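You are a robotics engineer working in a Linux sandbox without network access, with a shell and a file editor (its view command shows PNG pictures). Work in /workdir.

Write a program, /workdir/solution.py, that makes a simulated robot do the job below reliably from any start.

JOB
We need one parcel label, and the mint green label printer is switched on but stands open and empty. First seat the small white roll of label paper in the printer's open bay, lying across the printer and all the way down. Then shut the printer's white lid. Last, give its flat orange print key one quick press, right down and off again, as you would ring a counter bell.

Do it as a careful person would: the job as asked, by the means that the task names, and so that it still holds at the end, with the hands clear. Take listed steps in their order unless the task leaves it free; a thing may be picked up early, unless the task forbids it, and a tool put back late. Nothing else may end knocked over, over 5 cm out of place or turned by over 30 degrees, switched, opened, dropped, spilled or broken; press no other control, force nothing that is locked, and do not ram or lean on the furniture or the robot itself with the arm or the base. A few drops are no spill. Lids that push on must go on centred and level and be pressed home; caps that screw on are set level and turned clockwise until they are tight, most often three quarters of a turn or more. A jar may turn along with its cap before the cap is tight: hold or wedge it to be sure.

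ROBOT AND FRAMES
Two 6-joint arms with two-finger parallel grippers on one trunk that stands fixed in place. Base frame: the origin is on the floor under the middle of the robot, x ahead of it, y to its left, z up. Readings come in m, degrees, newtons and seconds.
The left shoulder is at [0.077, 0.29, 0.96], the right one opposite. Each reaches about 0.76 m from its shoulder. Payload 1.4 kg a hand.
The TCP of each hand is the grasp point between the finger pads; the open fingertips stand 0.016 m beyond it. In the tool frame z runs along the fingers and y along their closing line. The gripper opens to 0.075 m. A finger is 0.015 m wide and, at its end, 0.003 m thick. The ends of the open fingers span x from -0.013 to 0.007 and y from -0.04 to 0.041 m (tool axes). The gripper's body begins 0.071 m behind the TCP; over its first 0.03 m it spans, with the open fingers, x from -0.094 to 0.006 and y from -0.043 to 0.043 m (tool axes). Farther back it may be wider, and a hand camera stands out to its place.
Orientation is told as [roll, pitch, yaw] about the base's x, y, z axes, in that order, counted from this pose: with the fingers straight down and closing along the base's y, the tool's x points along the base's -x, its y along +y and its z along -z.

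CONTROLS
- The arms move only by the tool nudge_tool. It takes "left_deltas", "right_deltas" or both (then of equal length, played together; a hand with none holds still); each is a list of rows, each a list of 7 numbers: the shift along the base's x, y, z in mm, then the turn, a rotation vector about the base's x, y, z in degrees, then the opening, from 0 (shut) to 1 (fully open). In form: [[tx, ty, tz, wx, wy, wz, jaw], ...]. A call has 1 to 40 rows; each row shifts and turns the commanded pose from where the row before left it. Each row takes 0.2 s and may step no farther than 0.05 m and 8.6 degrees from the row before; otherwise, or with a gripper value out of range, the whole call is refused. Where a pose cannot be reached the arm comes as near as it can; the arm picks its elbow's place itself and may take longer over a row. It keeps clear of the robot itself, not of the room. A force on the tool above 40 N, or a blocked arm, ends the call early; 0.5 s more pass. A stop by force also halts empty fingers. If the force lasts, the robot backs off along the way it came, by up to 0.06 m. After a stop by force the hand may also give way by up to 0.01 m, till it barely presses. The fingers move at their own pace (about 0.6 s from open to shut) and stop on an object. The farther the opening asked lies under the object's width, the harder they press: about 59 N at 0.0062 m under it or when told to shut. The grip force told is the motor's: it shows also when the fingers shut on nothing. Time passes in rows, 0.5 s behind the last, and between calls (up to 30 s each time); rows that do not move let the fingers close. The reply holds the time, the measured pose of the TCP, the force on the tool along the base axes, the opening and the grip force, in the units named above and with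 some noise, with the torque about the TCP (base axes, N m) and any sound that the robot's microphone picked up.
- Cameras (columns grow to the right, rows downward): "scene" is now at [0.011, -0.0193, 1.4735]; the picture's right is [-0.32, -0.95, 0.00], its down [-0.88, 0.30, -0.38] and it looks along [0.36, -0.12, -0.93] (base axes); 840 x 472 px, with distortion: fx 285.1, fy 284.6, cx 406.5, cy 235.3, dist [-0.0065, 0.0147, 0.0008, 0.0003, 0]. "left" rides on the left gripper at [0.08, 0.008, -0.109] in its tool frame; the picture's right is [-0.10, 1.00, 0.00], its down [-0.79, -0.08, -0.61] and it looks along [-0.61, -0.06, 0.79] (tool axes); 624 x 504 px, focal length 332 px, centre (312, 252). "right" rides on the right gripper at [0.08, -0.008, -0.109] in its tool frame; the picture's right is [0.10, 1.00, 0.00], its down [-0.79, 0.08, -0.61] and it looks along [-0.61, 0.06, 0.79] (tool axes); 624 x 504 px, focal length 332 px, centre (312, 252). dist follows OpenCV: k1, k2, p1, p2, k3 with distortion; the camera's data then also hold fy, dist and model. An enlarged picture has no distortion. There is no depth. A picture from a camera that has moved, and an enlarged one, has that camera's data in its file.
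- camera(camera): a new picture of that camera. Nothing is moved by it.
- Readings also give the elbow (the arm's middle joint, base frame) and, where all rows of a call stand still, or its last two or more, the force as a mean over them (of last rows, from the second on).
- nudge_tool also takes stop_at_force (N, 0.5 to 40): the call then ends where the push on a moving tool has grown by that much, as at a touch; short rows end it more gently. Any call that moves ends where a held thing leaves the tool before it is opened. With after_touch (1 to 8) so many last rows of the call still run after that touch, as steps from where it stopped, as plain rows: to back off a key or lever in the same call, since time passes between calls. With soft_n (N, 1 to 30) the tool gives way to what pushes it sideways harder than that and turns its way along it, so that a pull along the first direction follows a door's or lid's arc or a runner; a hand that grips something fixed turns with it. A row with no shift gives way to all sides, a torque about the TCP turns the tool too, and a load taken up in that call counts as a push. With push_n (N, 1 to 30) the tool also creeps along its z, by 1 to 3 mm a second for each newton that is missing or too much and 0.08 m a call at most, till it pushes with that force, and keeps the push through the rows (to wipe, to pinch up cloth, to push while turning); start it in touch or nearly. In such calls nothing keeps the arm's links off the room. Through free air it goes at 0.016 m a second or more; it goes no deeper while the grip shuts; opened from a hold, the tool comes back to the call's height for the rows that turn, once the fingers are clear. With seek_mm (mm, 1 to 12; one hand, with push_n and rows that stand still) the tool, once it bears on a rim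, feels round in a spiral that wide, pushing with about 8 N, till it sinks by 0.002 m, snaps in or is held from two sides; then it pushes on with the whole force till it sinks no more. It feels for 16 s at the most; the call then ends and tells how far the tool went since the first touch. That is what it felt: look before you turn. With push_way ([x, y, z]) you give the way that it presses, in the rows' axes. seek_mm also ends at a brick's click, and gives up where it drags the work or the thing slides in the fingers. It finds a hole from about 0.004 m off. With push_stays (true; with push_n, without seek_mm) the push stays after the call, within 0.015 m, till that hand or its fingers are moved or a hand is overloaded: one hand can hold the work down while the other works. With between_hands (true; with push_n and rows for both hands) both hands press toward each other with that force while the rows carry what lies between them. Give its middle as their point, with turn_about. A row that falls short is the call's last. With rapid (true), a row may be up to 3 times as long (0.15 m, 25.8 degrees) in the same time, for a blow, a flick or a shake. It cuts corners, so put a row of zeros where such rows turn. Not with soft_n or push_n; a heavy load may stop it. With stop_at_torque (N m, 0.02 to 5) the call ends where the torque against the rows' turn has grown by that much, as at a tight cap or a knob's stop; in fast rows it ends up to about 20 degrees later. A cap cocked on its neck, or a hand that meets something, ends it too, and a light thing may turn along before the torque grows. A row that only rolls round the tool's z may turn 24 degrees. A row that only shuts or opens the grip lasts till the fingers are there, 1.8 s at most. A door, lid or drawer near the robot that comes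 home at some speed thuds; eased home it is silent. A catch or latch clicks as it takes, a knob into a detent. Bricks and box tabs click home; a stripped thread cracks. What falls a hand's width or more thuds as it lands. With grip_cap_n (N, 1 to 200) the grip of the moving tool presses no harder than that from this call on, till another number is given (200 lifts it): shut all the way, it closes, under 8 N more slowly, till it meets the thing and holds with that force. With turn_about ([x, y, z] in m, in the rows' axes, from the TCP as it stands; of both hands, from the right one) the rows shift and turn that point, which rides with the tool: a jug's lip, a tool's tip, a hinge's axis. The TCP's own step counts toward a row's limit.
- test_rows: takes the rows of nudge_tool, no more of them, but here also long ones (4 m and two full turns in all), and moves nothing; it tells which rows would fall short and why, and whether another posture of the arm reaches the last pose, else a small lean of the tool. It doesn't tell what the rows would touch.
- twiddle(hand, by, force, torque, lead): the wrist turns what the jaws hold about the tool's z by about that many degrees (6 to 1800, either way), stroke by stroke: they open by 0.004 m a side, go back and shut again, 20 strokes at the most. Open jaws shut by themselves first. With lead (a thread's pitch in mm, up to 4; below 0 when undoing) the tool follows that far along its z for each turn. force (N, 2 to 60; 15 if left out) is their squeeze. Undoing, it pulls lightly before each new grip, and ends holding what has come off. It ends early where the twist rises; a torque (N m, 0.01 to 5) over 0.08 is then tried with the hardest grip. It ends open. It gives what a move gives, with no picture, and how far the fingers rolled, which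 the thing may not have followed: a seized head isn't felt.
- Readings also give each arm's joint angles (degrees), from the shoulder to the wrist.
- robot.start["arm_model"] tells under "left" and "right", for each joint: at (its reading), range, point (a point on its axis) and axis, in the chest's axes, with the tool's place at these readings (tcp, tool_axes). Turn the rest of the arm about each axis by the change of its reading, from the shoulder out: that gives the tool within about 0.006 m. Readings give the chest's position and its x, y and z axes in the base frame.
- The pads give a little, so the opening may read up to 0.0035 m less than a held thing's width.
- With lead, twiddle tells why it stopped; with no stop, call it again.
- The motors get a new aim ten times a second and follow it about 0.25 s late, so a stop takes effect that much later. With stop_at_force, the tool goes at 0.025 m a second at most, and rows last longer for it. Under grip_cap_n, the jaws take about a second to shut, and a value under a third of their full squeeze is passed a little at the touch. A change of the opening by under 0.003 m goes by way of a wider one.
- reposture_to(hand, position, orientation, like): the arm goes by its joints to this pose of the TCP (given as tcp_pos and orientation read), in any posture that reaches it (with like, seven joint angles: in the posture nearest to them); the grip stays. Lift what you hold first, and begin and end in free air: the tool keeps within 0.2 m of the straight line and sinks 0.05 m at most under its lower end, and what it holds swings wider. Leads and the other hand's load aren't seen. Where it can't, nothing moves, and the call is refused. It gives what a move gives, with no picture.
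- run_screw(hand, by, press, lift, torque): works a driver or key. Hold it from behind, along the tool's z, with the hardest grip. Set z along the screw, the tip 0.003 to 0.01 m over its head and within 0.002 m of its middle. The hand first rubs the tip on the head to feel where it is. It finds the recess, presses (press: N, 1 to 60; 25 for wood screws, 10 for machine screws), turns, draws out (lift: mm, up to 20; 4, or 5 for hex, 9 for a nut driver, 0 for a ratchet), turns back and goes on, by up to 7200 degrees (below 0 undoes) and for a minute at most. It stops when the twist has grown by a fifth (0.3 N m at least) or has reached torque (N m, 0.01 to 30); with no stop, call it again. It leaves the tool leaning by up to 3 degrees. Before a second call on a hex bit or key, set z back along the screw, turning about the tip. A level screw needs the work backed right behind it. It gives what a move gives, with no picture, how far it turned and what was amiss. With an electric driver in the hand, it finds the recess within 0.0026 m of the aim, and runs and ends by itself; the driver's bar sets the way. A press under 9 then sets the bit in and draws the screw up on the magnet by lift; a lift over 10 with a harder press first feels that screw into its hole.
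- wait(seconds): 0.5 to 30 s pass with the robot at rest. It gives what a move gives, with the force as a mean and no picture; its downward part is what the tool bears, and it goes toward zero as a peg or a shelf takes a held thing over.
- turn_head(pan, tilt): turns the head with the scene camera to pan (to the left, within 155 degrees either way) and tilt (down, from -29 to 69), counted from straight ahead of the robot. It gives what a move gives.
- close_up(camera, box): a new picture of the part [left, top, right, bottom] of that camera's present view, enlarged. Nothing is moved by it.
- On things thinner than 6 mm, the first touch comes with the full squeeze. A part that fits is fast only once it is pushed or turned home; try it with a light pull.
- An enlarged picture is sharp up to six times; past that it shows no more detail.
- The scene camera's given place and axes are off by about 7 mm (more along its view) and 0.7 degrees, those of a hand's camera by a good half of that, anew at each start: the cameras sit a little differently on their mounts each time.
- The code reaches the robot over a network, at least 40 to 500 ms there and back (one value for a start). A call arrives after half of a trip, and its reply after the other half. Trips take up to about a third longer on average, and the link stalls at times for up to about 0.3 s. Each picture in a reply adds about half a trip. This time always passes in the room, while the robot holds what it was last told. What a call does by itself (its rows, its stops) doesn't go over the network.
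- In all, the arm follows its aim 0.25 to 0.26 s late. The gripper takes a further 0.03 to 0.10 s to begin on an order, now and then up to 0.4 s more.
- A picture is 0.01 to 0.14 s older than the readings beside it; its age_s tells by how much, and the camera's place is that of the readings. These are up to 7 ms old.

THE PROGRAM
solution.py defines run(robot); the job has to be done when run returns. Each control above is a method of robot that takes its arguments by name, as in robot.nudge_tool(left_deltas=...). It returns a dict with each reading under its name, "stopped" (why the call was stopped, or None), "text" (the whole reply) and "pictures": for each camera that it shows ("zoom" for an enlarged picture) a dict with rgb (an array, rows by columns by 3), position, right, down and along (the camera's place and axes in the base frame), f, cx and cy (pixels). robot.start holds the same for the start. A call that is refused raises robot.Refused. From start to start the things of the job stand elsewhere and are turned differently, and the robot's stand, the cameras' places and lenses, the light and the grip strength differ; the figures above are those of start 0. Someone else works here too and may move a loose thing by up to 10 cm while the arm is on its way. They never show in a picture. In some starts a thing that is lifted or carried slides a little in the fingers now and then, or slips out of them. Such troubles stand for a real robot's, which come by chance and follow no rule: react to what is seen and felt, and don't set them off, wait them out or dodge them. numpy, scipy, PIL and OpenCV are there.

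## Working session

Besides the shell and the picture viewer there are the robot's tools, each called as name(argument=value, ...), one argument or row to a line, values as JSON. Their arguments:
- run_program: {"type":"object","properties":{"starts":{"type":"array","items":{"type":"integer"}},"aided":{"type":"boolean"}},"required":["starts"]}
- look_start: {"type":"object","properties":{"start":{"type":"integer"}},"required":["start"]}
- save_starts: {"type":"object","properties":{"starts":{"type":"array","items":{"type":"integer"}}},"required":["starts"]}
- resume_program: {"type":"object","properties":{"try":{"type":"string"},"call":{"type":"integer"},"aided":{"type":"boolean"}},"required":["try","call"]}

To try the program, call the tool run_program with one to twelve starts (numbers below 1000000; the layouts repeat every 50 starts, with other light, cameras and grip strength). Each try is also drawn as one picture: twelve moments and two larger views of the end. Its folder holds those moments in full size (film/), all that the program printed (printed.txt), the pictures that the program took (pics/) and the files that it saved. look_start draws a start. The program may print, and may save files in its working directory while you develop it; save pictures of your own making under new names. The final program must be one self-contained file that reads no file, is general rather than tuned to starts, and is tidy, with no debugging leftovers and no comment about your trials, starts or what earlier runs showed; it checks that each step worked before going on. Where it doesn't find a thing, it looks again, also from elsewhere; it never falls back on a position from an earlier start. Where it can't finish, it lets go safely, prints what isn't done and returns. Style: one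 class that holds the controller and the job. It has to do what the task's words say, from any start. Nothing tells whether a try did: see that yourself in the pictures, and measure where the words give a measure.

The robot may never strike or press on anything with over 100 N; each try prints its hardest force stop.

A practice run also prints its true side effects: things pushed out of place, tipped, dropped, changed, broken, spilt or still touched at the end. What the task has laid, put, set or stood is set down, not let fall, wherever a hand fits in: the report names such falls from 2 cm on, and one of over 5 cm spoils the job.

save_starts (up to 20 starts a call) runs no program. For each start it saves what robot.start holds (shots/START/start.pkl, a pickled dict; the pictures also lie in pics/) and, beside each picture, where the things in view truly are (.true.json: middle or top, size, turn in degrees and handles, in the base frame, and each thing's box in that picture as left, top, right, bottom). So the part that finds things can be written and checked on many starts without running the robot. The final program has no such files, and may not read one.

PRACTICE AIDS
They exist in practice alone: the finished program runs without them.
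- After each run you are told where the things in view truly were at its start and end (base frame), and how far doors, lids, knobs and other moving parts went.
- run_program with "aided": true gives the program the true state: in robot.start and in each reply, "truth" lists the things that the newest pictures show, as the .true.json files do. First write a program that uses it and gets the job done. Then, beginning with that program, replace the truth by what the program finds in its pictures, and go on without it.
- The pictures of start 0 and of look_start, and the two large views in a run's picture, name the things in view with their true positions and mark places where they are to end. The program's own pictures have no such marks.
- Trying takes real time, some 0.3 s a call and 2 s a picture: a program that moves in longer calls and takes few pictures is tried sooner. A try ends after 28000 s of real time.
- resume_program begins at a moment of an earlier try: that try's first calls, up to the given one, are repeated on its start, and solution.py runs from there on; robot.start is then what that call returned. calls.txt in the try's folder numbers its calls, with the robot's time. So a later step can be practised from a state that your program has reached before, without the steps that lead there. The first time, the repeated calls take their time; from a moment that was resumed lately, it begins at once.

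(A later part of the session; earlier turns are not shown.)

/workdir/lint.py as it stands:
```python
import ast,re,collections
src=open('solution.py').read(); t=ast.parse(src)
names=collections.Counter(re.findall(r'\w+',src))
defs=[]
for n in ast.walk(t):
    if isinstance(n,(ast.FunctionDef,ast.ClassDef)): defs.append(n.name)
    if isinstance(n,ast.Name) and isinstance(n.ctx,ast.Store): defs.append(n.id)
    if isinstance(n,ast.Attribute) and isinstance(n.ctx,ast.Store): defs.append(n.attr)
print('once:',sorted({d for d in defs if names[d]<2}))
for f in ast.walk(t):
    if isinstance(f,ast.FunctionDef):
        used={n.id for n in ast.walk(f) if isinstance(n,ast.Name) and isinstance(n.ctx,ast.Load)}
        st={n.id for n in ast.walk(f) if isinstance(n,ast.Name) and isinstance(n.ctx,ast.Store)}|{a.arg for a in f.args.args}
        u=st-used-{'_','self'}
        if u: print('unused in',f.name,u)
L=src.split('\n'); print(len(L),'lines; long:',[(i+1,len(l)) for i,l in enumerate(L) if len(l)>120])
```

```bash
cd /workdir && cat p[1-6]_*.py > solution.py && python3 lint.py && cp solution.py bak/final_s11.py && grep -nE "open\(|pickle|truth|start[0-9]|import " solution.py
```

```text
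once: ['__init__']
1531 lines; long: []
7:from collections import Counter, namedtuple
9:import cv2
10:import numpy as np
11:from scipy.spatial.transform import Rotation
```

run_program(
  starts=[216,217,218,219,220,221,223,225,227,229,230,232],
  aided=false,
)

```text
start 216: the program ran to its end; ended at 94 s after 58 calls; force stops 0; side effects: none; picture: runs/070_start216/film.png
truly, at the start (base frame, m): thermal label roll middle [0.563, -0.182, 0.766], turned -177.0 degrees; printer roll bay top [0.5, -0.047, 0.762], turned -173.0 degrees; printer roll lid middle [0.507, -0.099, 0.846], turned to 105.0 degrees (shut 0.0, open 105.0); print key middle [0.462, 0.026, 0.813], slid to -0.0 (shut 0.0, open 0.002); printer power switch middle [0.504, 0.016, 0.813], slid to 0.012 (shut 0.0, open 0.012); label printer middle [0.493, 0.011, 0.779], turned -173.0 degrees
truly, at the end (base frame, m): thermal label roll middle [0.501, -0.048, 0.778], turned -173.0 degrees; printer roll bay top [0.5, -0.047, 0.762], turned -173.0 degrees; printer roll lid middle [0.5, -0.048, 0.802], turned to -0.0 degrees (shut 0.0, open 105.0); print key middle [0.462, 0.026, 0.814], slid to -0.0 (shut 0.0, open 0.002)
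truly, parts that move: printer roll lid turns from 0 (shut) to 105 (open) degrees: 105 at the start, -0 to 105 on the way, -0 at the end; print key slides from 0 (shut) to 2 (open) mm: -0 at the start, -0 to -0 on the way, -0 at the end; printer power switch slides from 0 (shut) to 12 (open) mm: 12 at the start, 12 to 12 on the way, 12 at the end

start 217: the program ran to its end; ended at 109 s after 61 calls; force stops 0; side effects: none; picture: runs/070_start217/film.png
truly, at the start (base frame, m): thermal label roll middle [0.502, -0.056, 0.766], turned -98.0 degrees; printer roll bay top [0.499, 0.189, 0.762], turned 19.0 degrees; printer roll lid middle [0.481, 0.239, 0.846], turned to 105.0 degrees (shut 0.0, open 105.0); print key middle [0.55, 0.126, 0.813], slid to -0.0 (shut 0.0, open 0.002); printer power switch middle [0.508, 0.127, 0.813], slid to 0.012 (shut 0.0, open 0.012); label printer middle [0.518, 0.134, 0.779], turned 19.0 degrees
truly, at the end (base frame, m): printer roll bay top [0.499, 0.189, 0.762], turned 19.0 degrees; printer roll lid middle [0.498, 0.19, 0.802], turned to -0.0 degrees (shut 0.0, open 105.0); print key middle [0.55, 0.126, 0.814], slid to -0.0 (shut 0.0, open 0.002); printer power switch middle [0.508, 0.127, 0.813], slid to 0.012 (shut 0.0, open 0.012)
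truly, parts that move: printer roll lid turns from 0 (shut) to 105 (open) degrees: 105 at the start, -0 to 105 on the way, -0 at the end; print key slides from 0 (shut) to 2 (open) mm: -0 at the start, -0 to -0 on the way, -0 at the end; printer power switch slides from 0 (shut) to 12 (open) mm: 12 at the start, 12 to 12 on the way, 12 at the end

start 218: the program ran to its end; ended at 130 s after 90 calls; force stops 0; side effects: none; picture: runs/070_start218/film.png
truly, at the start (base frame, m): thermal label roll middle [0.509, -0.171, 0.766], turned 83.0 degrees; printer roll bay top [0.478, 0.083, 0.762], turned -35.0 degrees; printer roll lid middle [0.509, 0.126, 0.846], turned to 105.0 degrees (shut 0.0, open 105.0); print key middle [0.457, 0.004, 0.813], slid to -0.0 (shut 0.0, open 0.002); printer power switch middle [0.433, 0.039, 0.813], slid to 0.012 (shut 0.0, open 0.012); label printer middle [0.445, 0.035, 0.779], turned -35.0 degrees
truly, at the end (base frame, m): thermal label roll middle [0.479, 0.085, 0.778], turned -35.0 degrees; printer roll bay top [0.478, 0.083, 0.762], turned -35.0 degrees; printer roll lid middle [0.479, 0.084, 0.802], turned to -0.0 degrees (shut 0.0, open 105.0); print key middle [0.457, 0.004, 0.814], slid to -0.0 (shut 0.0, open 0.002)
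truly, parts that move: printer roll lid turns from 0 (shut) to 105 (open) degrees: 105 at the start, -0 to 105 on the way, -0 at the end; print key slides from 0 (shut) to 2 (open) mm: -0 at the start, -0 to -0 on the way, -0 at the end; printer power switch slides from 0 (shut) to 12 (open) mm: 12 at the start, 12 to 12 on the way, 12 at the end

start 219: the program ran to its end; ended at 135 s after 83 calls; force stops 0; side effects: none; picture: runs/070_start219/film.png
truly, at the start (base frame, m): thermal label roll middle [0.44, -0.199, 0.766], turned -105.0 degrees; printer roll bay top [0.462, 0.102, 0.762], turned 51.0 degrees; printer roll lid middle [0.421, 0.135, 0.846], turned to 105.0 degrees (shut 0.0, open 105.0); print key middle [0.54, 0.076, 0.813], slid to -0.0 (shut 0.0, open 0.002); printer power switch middle [0.503, 0.054, 0.813], slid to 0.012 (shut 0.0, open 0.012); label printer middle [0.508, 0.065, 0.779], turned 51.0 degrees
truly, at the end (base frame, m): printer roll bay top [0.462, 0.101, 0.762], turned 52.0 degrees; printer roll lid middle [0.461, 0.102, 0.802], turned to -0.0 degrees (shut 0.0, open 105.0); print key middle [0.54, 0.075, 0.814], slid to -0.0 (shut 0.0, open 0.002)
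truly, parts that move: printer roll lid turns from 0 (shut) to 105 (open) degrees: 105 at the start, -0 to 105 on the way, -0 at the end; print key slides from 0 (shut) to 2 (open) mm: -0 at the start, -0 to -0 on the way, -0 at the end; printer power switch slides from 0 (shut) to 12 (open) mm: 12 at the start, 12 to 12 on the way, 12 at the end; wax warmer switch slides from 0 (shut) to 12 (open) mm: 0 at the start, 0 to 0 on the way, 0 at the end
Setback: the printer is not where it was.

start 220: the program ran to its end; ended at 141 s after 85 calls; force stops 0; side effects: none; picture: runs/070_start220/film.png
truly, at the start (base frame, m): thermal label roll middle [0.444, -0.221, 0.766], turned 125.0 degrees; printer roll bay top [0.492, 0.144, 0.762], turned -60.0 degrees; printer roll lid middle [0.538, 0.17, 0.846], turned to 105.0 degrees (shut 0.0, open 105.0); print key middle [0.439, 0.081, 0.813], slid to -0.0 (shut 0.0, open 0.002); printer power switch middle [0.432, 0.123, 0.813], slid to 0.012 (shut 0.0, open 0.012); label printer middle [0.441, 0.115, 0.779], turned -60.0 degrees
truly, at the end (base frame, m): thermal label roll middle [0.491, 0.145, 0.778], turned -60.0 degrees; printer roll bay top [0.492, 0.144, 0.762], turned -60.0 degrees; printer roll lid middle [0.493, 0.145, 0.802], turned to -0.0 degrees (shut 0.0, open 105.0); print key middle [0.439, 0.081, 0.814], slid to -0.0 (shut 0.0, open 0.002); printer power switch middle [0.432, 0.123, 0.813], slid to 0.012 (shut 0.0, open 0.012); label printer middle [0.441, 0.115, 0.779], turned -60.0 degrees
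truly, parts that move: printer roll lid turns from 0 (shut) to 105 (open) degrees: 105 at the start, -0 to 105 on the way, -0 at the end; print key slides from 0 (shut) to 2 (open) mm: -0 at the start, -0 to -0 on the way, -0 at the end; printer power switch slides from 0 (shut) to 12 (open) mm: 12 at the start, 12 to 12 on the way, 12 at the end

start 221: the program ran to its end; ended at 108 s after 69 calls; force stops 0; side effects: none; picture: runs/070_start221/film.png
truly, at the start (base frame, m): thermal label roll middle [0.33, -0.219, 0.766], turned 28.0 degrees; printer roll lid middle [0.418, -0.004, 0.846], turned to 105.0 degrees (shut 0.0, open 105.0); print key middle [0.55, -0.016, 0.813], slid to -0.0 (shut 0.0, open 0.002); printer power switch middle [0.524, -0.049, 0.813], slid to 0.012 (shut 0.0, open 0.012); label printer middle [0.524, -0.037, 0.779], turned 73.0 degrees
truly, at the end (base frame, m): thermal label roll middle [0.467, -0.02, 0.778], turned -107.0 degrees; printer roll bay top [0.468, -0.02, 0.762], turned 73.0 degrees; printer roll lid middle [0.467, -0.019, 0.802], turned to -0.0 degrees (shut 0.0, open 105.0); print key middle [0.55, -0.016, 0.814], slid to -0.0 (shut 0.0, open 0.002)
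truly, parts that move: printer roll lid turns from 0 (shut) to 105 (open) degrees: 105 at the start, -0 to 105 on the way, -0 at the end; print key slides from 0 (shut) to 2 (open) mm: -0 at the start, -0 to -0 on the way, -0 at the end; printer power switch slides from 0 (shut) to 12 (open) mm: 12 at the start, 12 to 12 on the way, 12 at the end; wax warmer switch slides from 0 (shut) to 12 (open) mm: 0 at the start, 0 to 0 on the way, 0 at the end
Setback: the roll is not where it was.

start 223: the program ran to its end; ended at 148 s after 101 calls; force stops 0; side effects: none; picture: runs/070_start223/film.png
truly, at the start (base frame, m): thermal label roll middle [0.447, -0.152, 0.766], turned -67.0 degrees; printer roll bay top [0.503, 0.071, 0.762], turned -67.0 degrees; printer roll lid middle [0.551, 0.092, 0.846], turned to 105.0 degrees (shut 0.0, open 105.0); print key middle [0.442, 0.016, 0.813], slid to -0.0 (shut 0.0, open 0.002); printer power switch middle [0.441, 0.058, 0.813], slid to 0.012 (shut 0.0, open 0.012); label printer middle [0.449, 0.049, 0.779], turned -67.0 degrees
truly, at the end (base frame, m): thermal label roll middle [0.504, 0.071, 0.778], turned -67.0 degrees; printer roll bay top [0.503, 0.071, 0.762], turned -67.0 degrees; printer roll lid middle [0.504, 0.072, 0.802], turned to -0.0 degrees (shut 0.0, open 105.0); print key middle [0.442, 0.016, 0.814], slid to -0.0 (shut 0.0, open 0.002)
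truly, parts that move: printer roll lid turns from 0 (shut) to 105 (open) degrees: 105 at the start, -0 to 105 on the way, -0 at the end; print key slides from 0 (shut) to 2 (open) mm: -0 at the start, -0 to -0 on the way, -0 at the end; printer power switch slides from 0 (shut) to 12 (open) mm: 12 at the start, 12 to 12 on the way, 12 at the end
Setback: the roll is not where it was.

start 225: the program ran to its end; ended at 229 s after 127 calls; force stops 0; side effects: none; picture: runs/070_start225/film.png
truly, at the start (base frame, m): thermal label roll middle [0.588, -0.148, 0.766], turned -97.0 degrees; printer roll bay top [0.487, 0.069, 0.762], turned 121.0 degrees; printer roll lid middle [0.441, 0.042, 0.846], turned to 105.0 degrees (shut 0.0, open 105.0); print key middle [0.538, 0.133, 0.813], slid to -0.0 (shut 0.0, open 0.002); printer power switch middle [0.546, 0.091, 0.813], slid to 0.012 (shut 0.0, open 0.012); label printer middle [0.537, 0.099, 0.779], turned 121.0 degrees
truly, at the end (base frame, m): printer roll bay top [0.487, 0.07, 0.762], turned 121.0 degrees; printer roll lid middle [0.486, 0.069, 0.802], turned to -0.0 degrees (shut 0.0, open 105.0); print key middle [0.539, 0.133, 0.814], slid to -0.0 (shut 0.0, open 0.002)
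truly, parts that move: printer roll lid turns from 0 (shut) to 105 (open) degrees: 105 at the start, -0 to 105 on the way, -0 at the end; print key slides from 0 (shut) to 2 (open) mm: -0 at the start, -0 to -0 on the way, -0 at the end; printer power switch slides from 0 (shut) to 12 (open) mm: 12 at the start, 12 to 12 on the way, 12 at the end
Setback: the roll is not where it was.
Setback: the arm was stopped on its way.
Setback: there is no place to lay the roll.

start 227: the program ran to its end; ended at 135 s after 81 calls; force stops 0; side effects: none; picture: runs/070_start227/film.png
truly, at the start (base frame, m): thermal label roll middle [0.41, -0.169, 0.766], turned 17.0 degrees; printer roll bay top [0.518, 0.202, 0.762], turned -120.0 degrees; printer roll lid middle [0.564, 0.175, 0.846], turned to 105.0 degrees (shut 0.0, open 105.0); print key middle [0.437, 0.216, 0.813], slid to -0.0 (shut 0.0, open 0.002); printer power switch middle [0.47, 0.243, 0.813], slid to 0.012 (shut 0.0, open 0.012); label printer middle [0.467, 0.231, 0.779], turned -120.0 degrees
truly, at the end (base frame, m): printer roll bay top [0.518, 0.202, 0.762], turned -120.0 degrees; printer roll lid middle [0.519, 0.201, 0.802], turned to -0.0 degrees (shut 0.0, open 105.0); print key middle [0.437, 0.216, 0.814], slid to -0.0 (shut 0.0, open 0.002); printer power switch middle [0.47, 0.243, 0.813], slid to 0.012 (shut 0.0, open 0.012); label printer middle [0.467, 0.231, 0.779], turned -120.0 degrees
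truly, parts that move: printer roll lid turns from 0 (shut) to 105 (open) degrees: 105 at the start, -0 to 105 on the way, -0 at the end; print key slides from 0 (shut) to 2 (open) mm: -0 at the start, -0 to -0 on the way, -0 at the end; printer power switch slides from 0 (shut) to 12 (open) mm: 12 at the start, 12 to 12 on the way, 12 at the end; wax warmer switch slides from 0 (shut) to 12 (open) mm: 0 at the start, 0 to 0 on the way, 0 at the end

start 229: the program ran to its end; ended at 119 s after 59 calls; force stops 0; side effects: none; picture: runs/070_start229/film.png
truly, at the start (base frame, m): thermal label roll middle [0.619, -0.164, 0.766], turned 180.0 degrees; printer roll bay top [0.459, 0.027, 0.762], turned 59.0 degrees; printer roll lid middle [0.413, 0.055, 0.846], turned to 105.0 degrees (shut 0.0, open 105.0); print key middle [0.539, 0.012, 0.813], slid to -0.0 (shut 0.0, open 0.002); printer power switch middle [0.506, -0.015, 0.813], slid to 0.012 (shut 0.0, open 0.012); label printer middle [0.509, -0.003, 0.779], turned 59.0 degrees
truly, at the end (base frame, m): thermal label roll middle [0.458, 0.028, 0.778], turned -121.0 degrees; printer roll bay top [0.458, 0.028, 0.762], turned 59.0 degrees; printer roll lid middle [0.457, 0.028, 0.802], turned to -0.0 degrees (shut 0.0, open 105.0); print key middle [0.539, 0.012, 0.814], slid to -0.0 (shut 0.0, open 0.002)
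truly, parts that move: printer roll lid turns from 0 (shut) to 105 (open) degrees: 105 at the start, -0 to 105 on the way, -0 at the end; print key slides from 0 (shut) to 2 (open) mm: -0 at the start, -0 to -0 on the way, -0 at the end; printer power switch slides from 0 (shut) to 12 (open) mm: 12 at the start, 12 to 12 on the way, 12 at the end

start 230: the program ran to its end; ended at 166 s after 88 calls; force stops 0; side effects: none; picture: runs/070_start230/film.png
truly, at the start (base frame, m): thermal label roll middle [0.587, -0.208, 0.766], turned 23.0 degrees; printer roll bay top [0.6, 0.125, 0.762], turned -154.0 degrees; printer roll lid middle [0.624, 0.078, 0.846], turned to 105.0 degrees (shut 0.0, open 105.0); print key middle [0.541, 0.182, 0.813], slid to -0.0 (shut 0.0, open 0.002); printer power switch middle [0.583, 0.186, 0.813], slid to 0.012 (shut 0.0, open 0.012); label printer middle [0.574, 0.178, 0.779], turned -154.0 degrees
truly, at the end (base frame, m): printer roll bay top [0.6, 0.125, 0.762], turned -153.0 degrees; printer roll lid middle [0.601, 0.124, 0.802], turned to -0.0 degrees (shut 0.0, open 105.0); print key middle [0.541, 0.182, 0.814], slid to -0.0 (shut 0.0, open 0.002)
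truly, parts that move: printer roll lid turns from 0 (shut) to 105 (open) degrees: 105 at the start, -0 to 105 on the way, -0 at the end; print key slides from 0 (shut) to 2 (open) mm: -0 at the start, -0 to -0 on the way, -0 at the end; printer power switch slides from 0 (shut) to 12 (open) mm: 12 at the start, 12 to 12 on the way, 12 at the end; wax warmer switch slides from 0 (shut) to 12 (open) mm: 0 at the start, 0 to 0 on the way, 0 at the end
Setback: the roll is not where it was.

start 232: the program ran to its end; ended at 160 s after 92 calls; force stops 0; side effects: none; picture: runs/070_start232/film.png
truly, at the start (base frame, m): thermal label roll middle [0.454, -0.126, 0.766], turned -158.0 degrees; printer roll bay top [0.5, 0.113, 0.762], turned -171.0 degrees; printer roll lid middle [0.509, 0.061, 0.846], turned to 105.0 degrees (shut 0.0, open 105.0); print key middle [0.46, 0.185, 0.813], slid to -0.0 (shut 0.0, open 0.002); printer power switch middle [0.502, 0.176, 0.813], slid to 0.012 (shut 0.0, open 0.012); label printer middle [0.491, 0.171, 0.779], turned -171.0 degrees
truly, at the end (base frame, m): printer roll lid middle [0.5, 0.112, 0.802], turned to -0.0 degrees (shut 0.0, open 105.0); print key middle [0.46, 0.185, 0.814], slid to -0.0 (shut 0.0, open 0.002); printer power switch middle [0.502, 0.177, 0.813], slid to 0.012 (shut 0.0, open 0.012); label printer middle [0.491, 0.171, 0.779], turned -171.0 degrees
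truly, parts that move: printer roll lid turns from 0 (shut) to 105 (open) degrees: 105 at the start, -0 to 105 on the way, -0 at the end; print key slides from 0 (shut) to 2 (open) mm: -0 at the start, -0 to -0 on the way, -0 at the end; printer power switch slides from 0 (shut) to 12 (open) mm: 12 at the start, 12 to 12 on the way, 12 at the end; wax warmer switch slides from 0 (shut) to 12 (open) mm: 0 at the start, 0 to 0 on the way, 0 at the end
Setback: the printer is not where it was.
```

```bash
cd /workdir && cmp solution.py bak/final_s11.py && echo "solution.py = final_s11"; for s in 219 225 232; do echo "## $s"; awk '{printf "%s:%s:%s ",$1,$2,substr($4,1,3)}' runs/070_start$s/calls.txt | cut -c1-1300; echo; ls runs/070_start$s/pics | grep png | sed 's/.png//' | tr '\n' ' '; echo; done
```

```text
solution.py = final_s11
## 219
1:3.0:nud 2:4.2:tur 3:4.3:cam 4:4.5:clo 5:7.5:clo 6:11.2:nud 7:11.2:cam 8:13.1:nud 9:13.9:nud 10:14.0:cam 11:15.4:nud 12:17.0:nud 13:18.4:nud 14:18.5:cam 15:21.9:nud 16:23.0:wai 17:23.1:cam 18:27.6:nud 19:27.7:cam 20:29.3:nud 21:30.3:nud 22:31.3:nud 23:32.3:nud 24:33.8:nud 25:35.0:nud 26:38.8:nud 27:39.8:nud 28:40.9:tur 29:41.0:cam 30:41.1:clo 31:44.7:clo 32:50.3:nud 33:50.4:cam 34:52.0:nud 35:52.1:cam 36:53.7:nud 37:55.1:nud 38:56.5:nud 39:56.6:cam 40:61.7:nud 41:61.8:cam 42:63.8:nud 43:63.9:cam 44:65.0:nud 45:65.1:cam 46:67.6:nud 47:67.7:cam 48:70.3:nud 49:71.3:nud 50:72.7:nud 51:72.8:cam 52:77.5:nud 53:78.5:nud 54:79.6:tur 55:79.7:cam 56:79.8:clo 57:88.0:nud 58:88.0:cam 59:91.3:nud 60:92.9:nud 61:94.3:nud 62:99.3:nud 63:100.7:nud 64:105.3:nud 65:106.5:nud 66:107.6:tur 67:107.7:cam 68:107.8:clo 69:114.7:nud 70:114.8:cam 71:117.9:nud 72:119.1:nud 73:119.2:cam 74:120.3:nud 75:121.2:nud 76:121.2:cam 77:122.2:nud 78:124.4:nud 79:125.6:nud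 80:129.2:wai 81:129.3:cam 82:134.0:nud 83:135.2:nud 

000_left 000_right 000_scene 003_scene 004_zoom 005_zoom 008_right 011_right 016_right 020_right 022_right 035_scene 036_zoom 037_zoom 040_left 042_left 047_left 050_left 052_left 054_left 057_left 062_left 067_scene 068_zoom 071_left 083_scene 084_zoom 087_left 090_left 094_left 100_left 
## 225
1:2.3:nud 2:3.7:tur 3:4.0:cam 4:4.5:clo 5:8.0:clo 6:12.5:nud 7:12.9:cam 8:17.2:nud 9:18.5:tur 10:18.9:cam 11:19.4:clo 12:22.1:clo 13:26.5:nud 14:26.8:cam 15:28.7:nud 16:29.0:cam 17:30.7:nud 18:32.4:nud 19:34.8:nud 20:36.0:nud 21:37.2:nud 22:41.2:nud 23:42.7:nud 24:44.0:tur 25:44.4:cam 26:44.9:clo 27:48.7:clo 28:53.0:nud 29:53.4:cam 30:55.9:nud 31:56.2:cam 32:58.0:nud 33:59.0:nud 34:61.2:nud 35:62.9:nud 36:63.2:cam 37:68.7:nud 38:69.0:cam 39:71.0:nud 40:72.3:nud 41:73.5:nud 42:74.9:nud 43:76.2:nud 44:77.8:nud 45:79.1:nud 46:82.5:nud 47:84.1:nud 48:85.4:tur 49:85.8:cam 50:86.2:clo 51:89.7:clo 52:93.6:nud 53:93.9:cam 54:96.5:nud 55:97.5:nud 56:97.8:cam 57:99.7:nud 58:101.3:nud 59:102.9:nud 60:103.2:cam 61:107.3:nud 62:107.6:cam 63:109.7:nud 64:110.9:nud 65:112.1:nud 66:113.5:nud 67:114.8:nud 68:116.4:nud 69:117.7:nud 70:121.7:nud 71:123.0:nud 72:124.3:tur 73:124.7:cam 74:125.1:clo 75:128.9:clo 76:134.9:nud 77:135.2:cam 78:136.9:nud 79:137.2:cam 80:139.1:nud 81:141.4:nud 82:143.1:nud 83:143.4:cam 84:147.9:nud 85:148.2:cam 86:150.2:nud 87:150.5:cam 88:152.0:nud 89:152.3:cam 90:153.8:nud 91:154.2:cam 92:156.0:nud 93:157.2:nud 94:158.9:nud 95:159.3:cam 96:164.2:nud 97:165.4:nud 98:166.7:tur 99:167.1:cam 100:167.5:clo 101:175.4:nud 102:175.7:cam 103:179.6:nud 104:181.4:nud 105:183.1:nud 

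000_left 000_right 000_scene 003_scene 004_zoom 005_zoom 008_right 012_scene 013_zoom 014_zoom 017_right 019_right 030_scene 031_zoom 032_zoom 035_right 037_right 043_right 046_right 059_scene 060_zoom 061_zoom 064_right 067_right 072_right 075_right 088_scene 089_zoom 090_zoom 093_left 095_left 100_left 102_left 104_left 107_left 109_left 113_left 118_scene 119_zoom 121_left 132_scene 133_zoom 135_left 139_left 142_left 148_left 
## 232
1:2.0:nud 2:3.4:tur 3:3.5:cam 4:3.7:clo 5:6.4:clo 6:10.3:nud 7:10.4:cam 8:12.4:nud 9:12.5:cam 10:13.9:nud 11:15.6:nud 12:17.1:nud 13:17.2:cam 14:21.7:nud 15:21.9:cam 16:23.6:nud 17:24.6:nud 18:25.7:nud 19:26.8:nud 20:28.2:nud 21:29.3:nud 22:33.3:nud 23:34.4:nud 24:35.5:tur 25:35.7:cam 26:35.9:clo 27:38.6:clo 28:43.1:nud 29:43.2:cam 30:45.1:nud 31:45.2:cam 32:46.9:nud 33:48.4:nud 34:49.9:nud 35:50.0:cam 36:54.2:nud 37:54.3:cam 38:55.9:nud 39:56.0:cam 40:57.4:nud 41:57.5:cam 42:59.1:nud 43:59.2:cam 44:60.6:nud 45:61.6:nud 46:63.1:nud 47:63.2:cam 48:64.8:nud 49:68.6:nud 50:69.7:nud 51:70.8:tur 52:71.0:cam 53:71.2:clo 54:78.1:nud 55:78.3:cam 56:81.9:nud 57:83.6:nud 58:85.2:nud 59:90.1:nud 60:91.6:nud 61:96.3:nud 62:97.5:nud 63:98.7:tur 64:98.8:cam 65:99.0:clo 66:106.5:nud 67:106.7:cam 68:112.1:nud 69:113.2:tur 70:113.3:cam 71:113.6:clo 72:121.6:nud 73:121.7:cam 74:125.3:nud 75:132.2:nud 76:132.4:cam 77:133.5:nud 78:134.5:nud 79:134.6:cam 80:135.6:nud 81:136.4:nud 82:137.2:nud 83:138.1:nud 84:140.4:nud 85:141.6:nud 86:145.2:wai 87:145.4:cam 88:151.6:nud 89:152.9:nud 90:156.3:nud 91:156.5:cam 92:160.4:nud 

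000_left 000_right 000_scene 003_scene 004_zoom 005_zoom 008_right 010_right 015_right 018_right 030_scene 031_zoom 032_zoom 035_left 037_left 042_left 045_left 047_left 049_left 051_left 056_left 063_scene 064_zoom 067_left 079_scene 080_zoom 083_left 087_scene 088_zoom 091_right 095_right 098_right 107_right 112_left 
```

View /workdir/runs/070_start225/film.png

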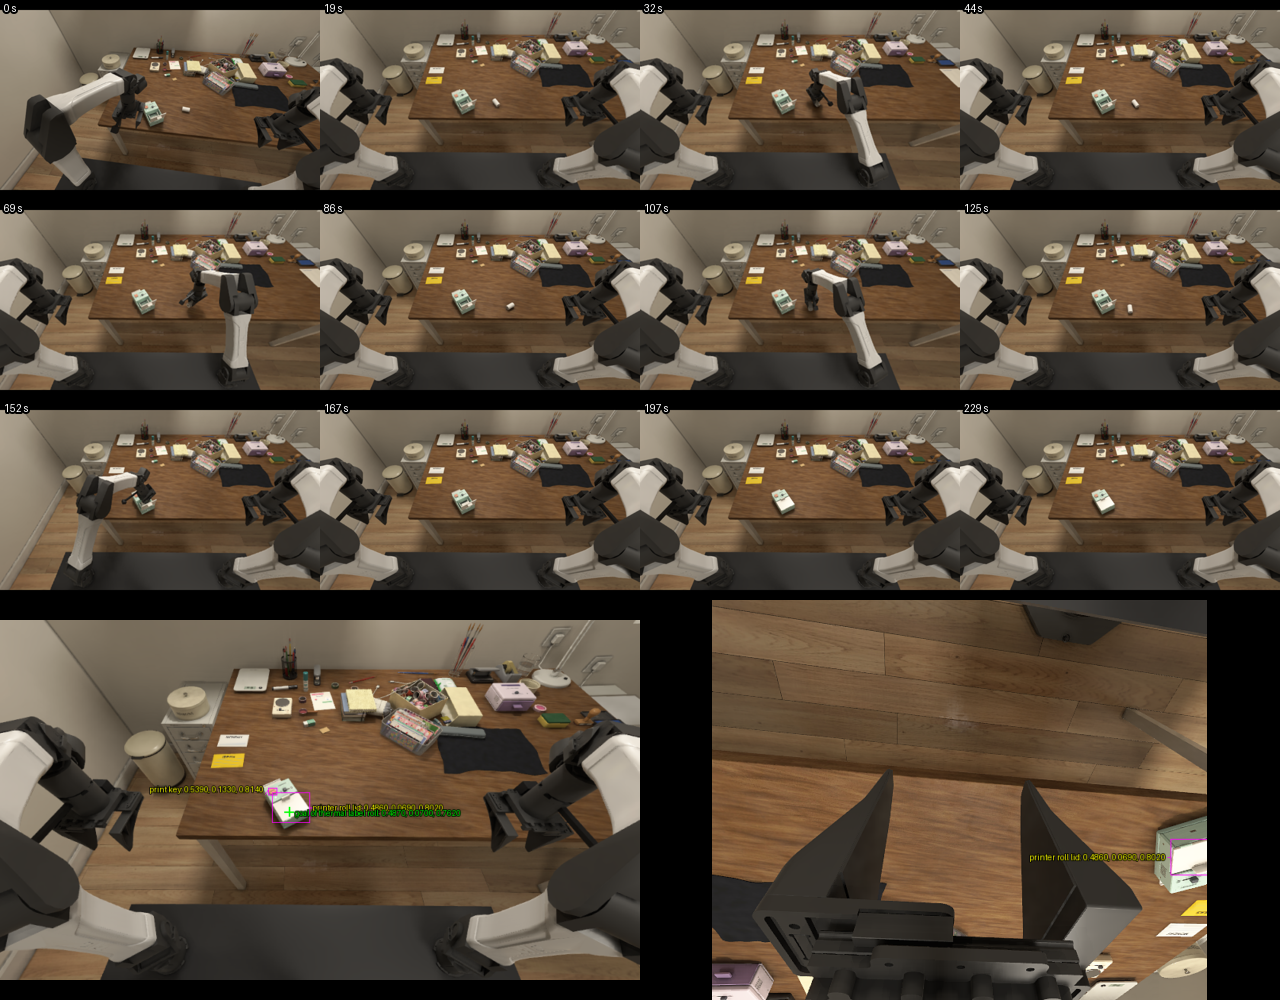

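```bash
cd /workdir && cmp solution.py bak/final_s11.py && cat p[1-6]_*.py | cmp - solution.py && python3 lint.py; wc -l solution.py; ls -d 07* runs/07* 2>/dev/null | head -30; ls
```

```text
once: ['__init__']
1531 lines; long: []
1530 solution.py
runs/070_start216
runs/070_start217
runs/070_start218
runs/070_start219
runs/070_start220
runs/070_start221
runs/070_start223
runs/070_start225
runs/070_start227
runs/070_start229
runs/070_start230
runs/070_start232
ba.py
bak
dbg.py
desk.py
dims.py
e1.py
e10.py
e11.py
e12.py
e2.py
e3.py
e4.py
e5.py
e6.py
e7.py
e8.py
e9.py
ed.py
ex_common.py
fast.py
fing.py
fing2.py
fr.py
fr2.py
g1.py
g2.py
g3.py
g4.py
g5.py
h1.py
h10.py
h11.py
h12.py
h13.py
h2.py
h3.py
h4.py
h5.py
h6.py
h7.py
h8.pkl
h8.py
h8.txt
h9.py
i1.py
i2.py
i3.py
i4.py
j1.py
k0.py
k1.py
k2.py
k3.py
k4.py
k5.py
k6.py
k7.py
k8.py
k9.py
k9_0.txt
k9_1.txt
lib.py
lint.py
lv.py
m1.py
m2.py
m3.py
m4.py
m5.py
m6.py
m7.py
m8.py
mk.py
mkdev.sh
mont.py
n1.py
n2.py
n3.py
n3_0.txt
n3_1.txt
n4.py
n5.py
n6.py
p1_geo.py
p2_shapes.py
p3_vision.py
p4_arm.py
p5_plan.py
p6_job.py
p9_dev.py
pics
rep.py
rs.py
runs
shots
solution.py
start0
t1.py
t10_0.txt
t10_1.txt
t2.py
t3.py
t4.py
t5.py
t6.py
tab.py
toy.py
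toy10.py
toy10_0.pkl
toy10_1.pkl
toy2.py
toy2_1.pkl
toy2_2.pkl
toy3.py
toy4.py
toy4_1.pkl
toy4_2.pkl
toy5.pkl
toy5.py
toy6.py
toy6_1.pkl
toy6_2.pkl
toy7.py
toy8.py
toy8_1.pkl
toy8_2.pkl
toy9.py
v
x1.py
x2.py
x3.py
x4.py
x5.py
x6.py
xb.py
xd.py
xg.py
xh.py
xr.py
xs.py
```

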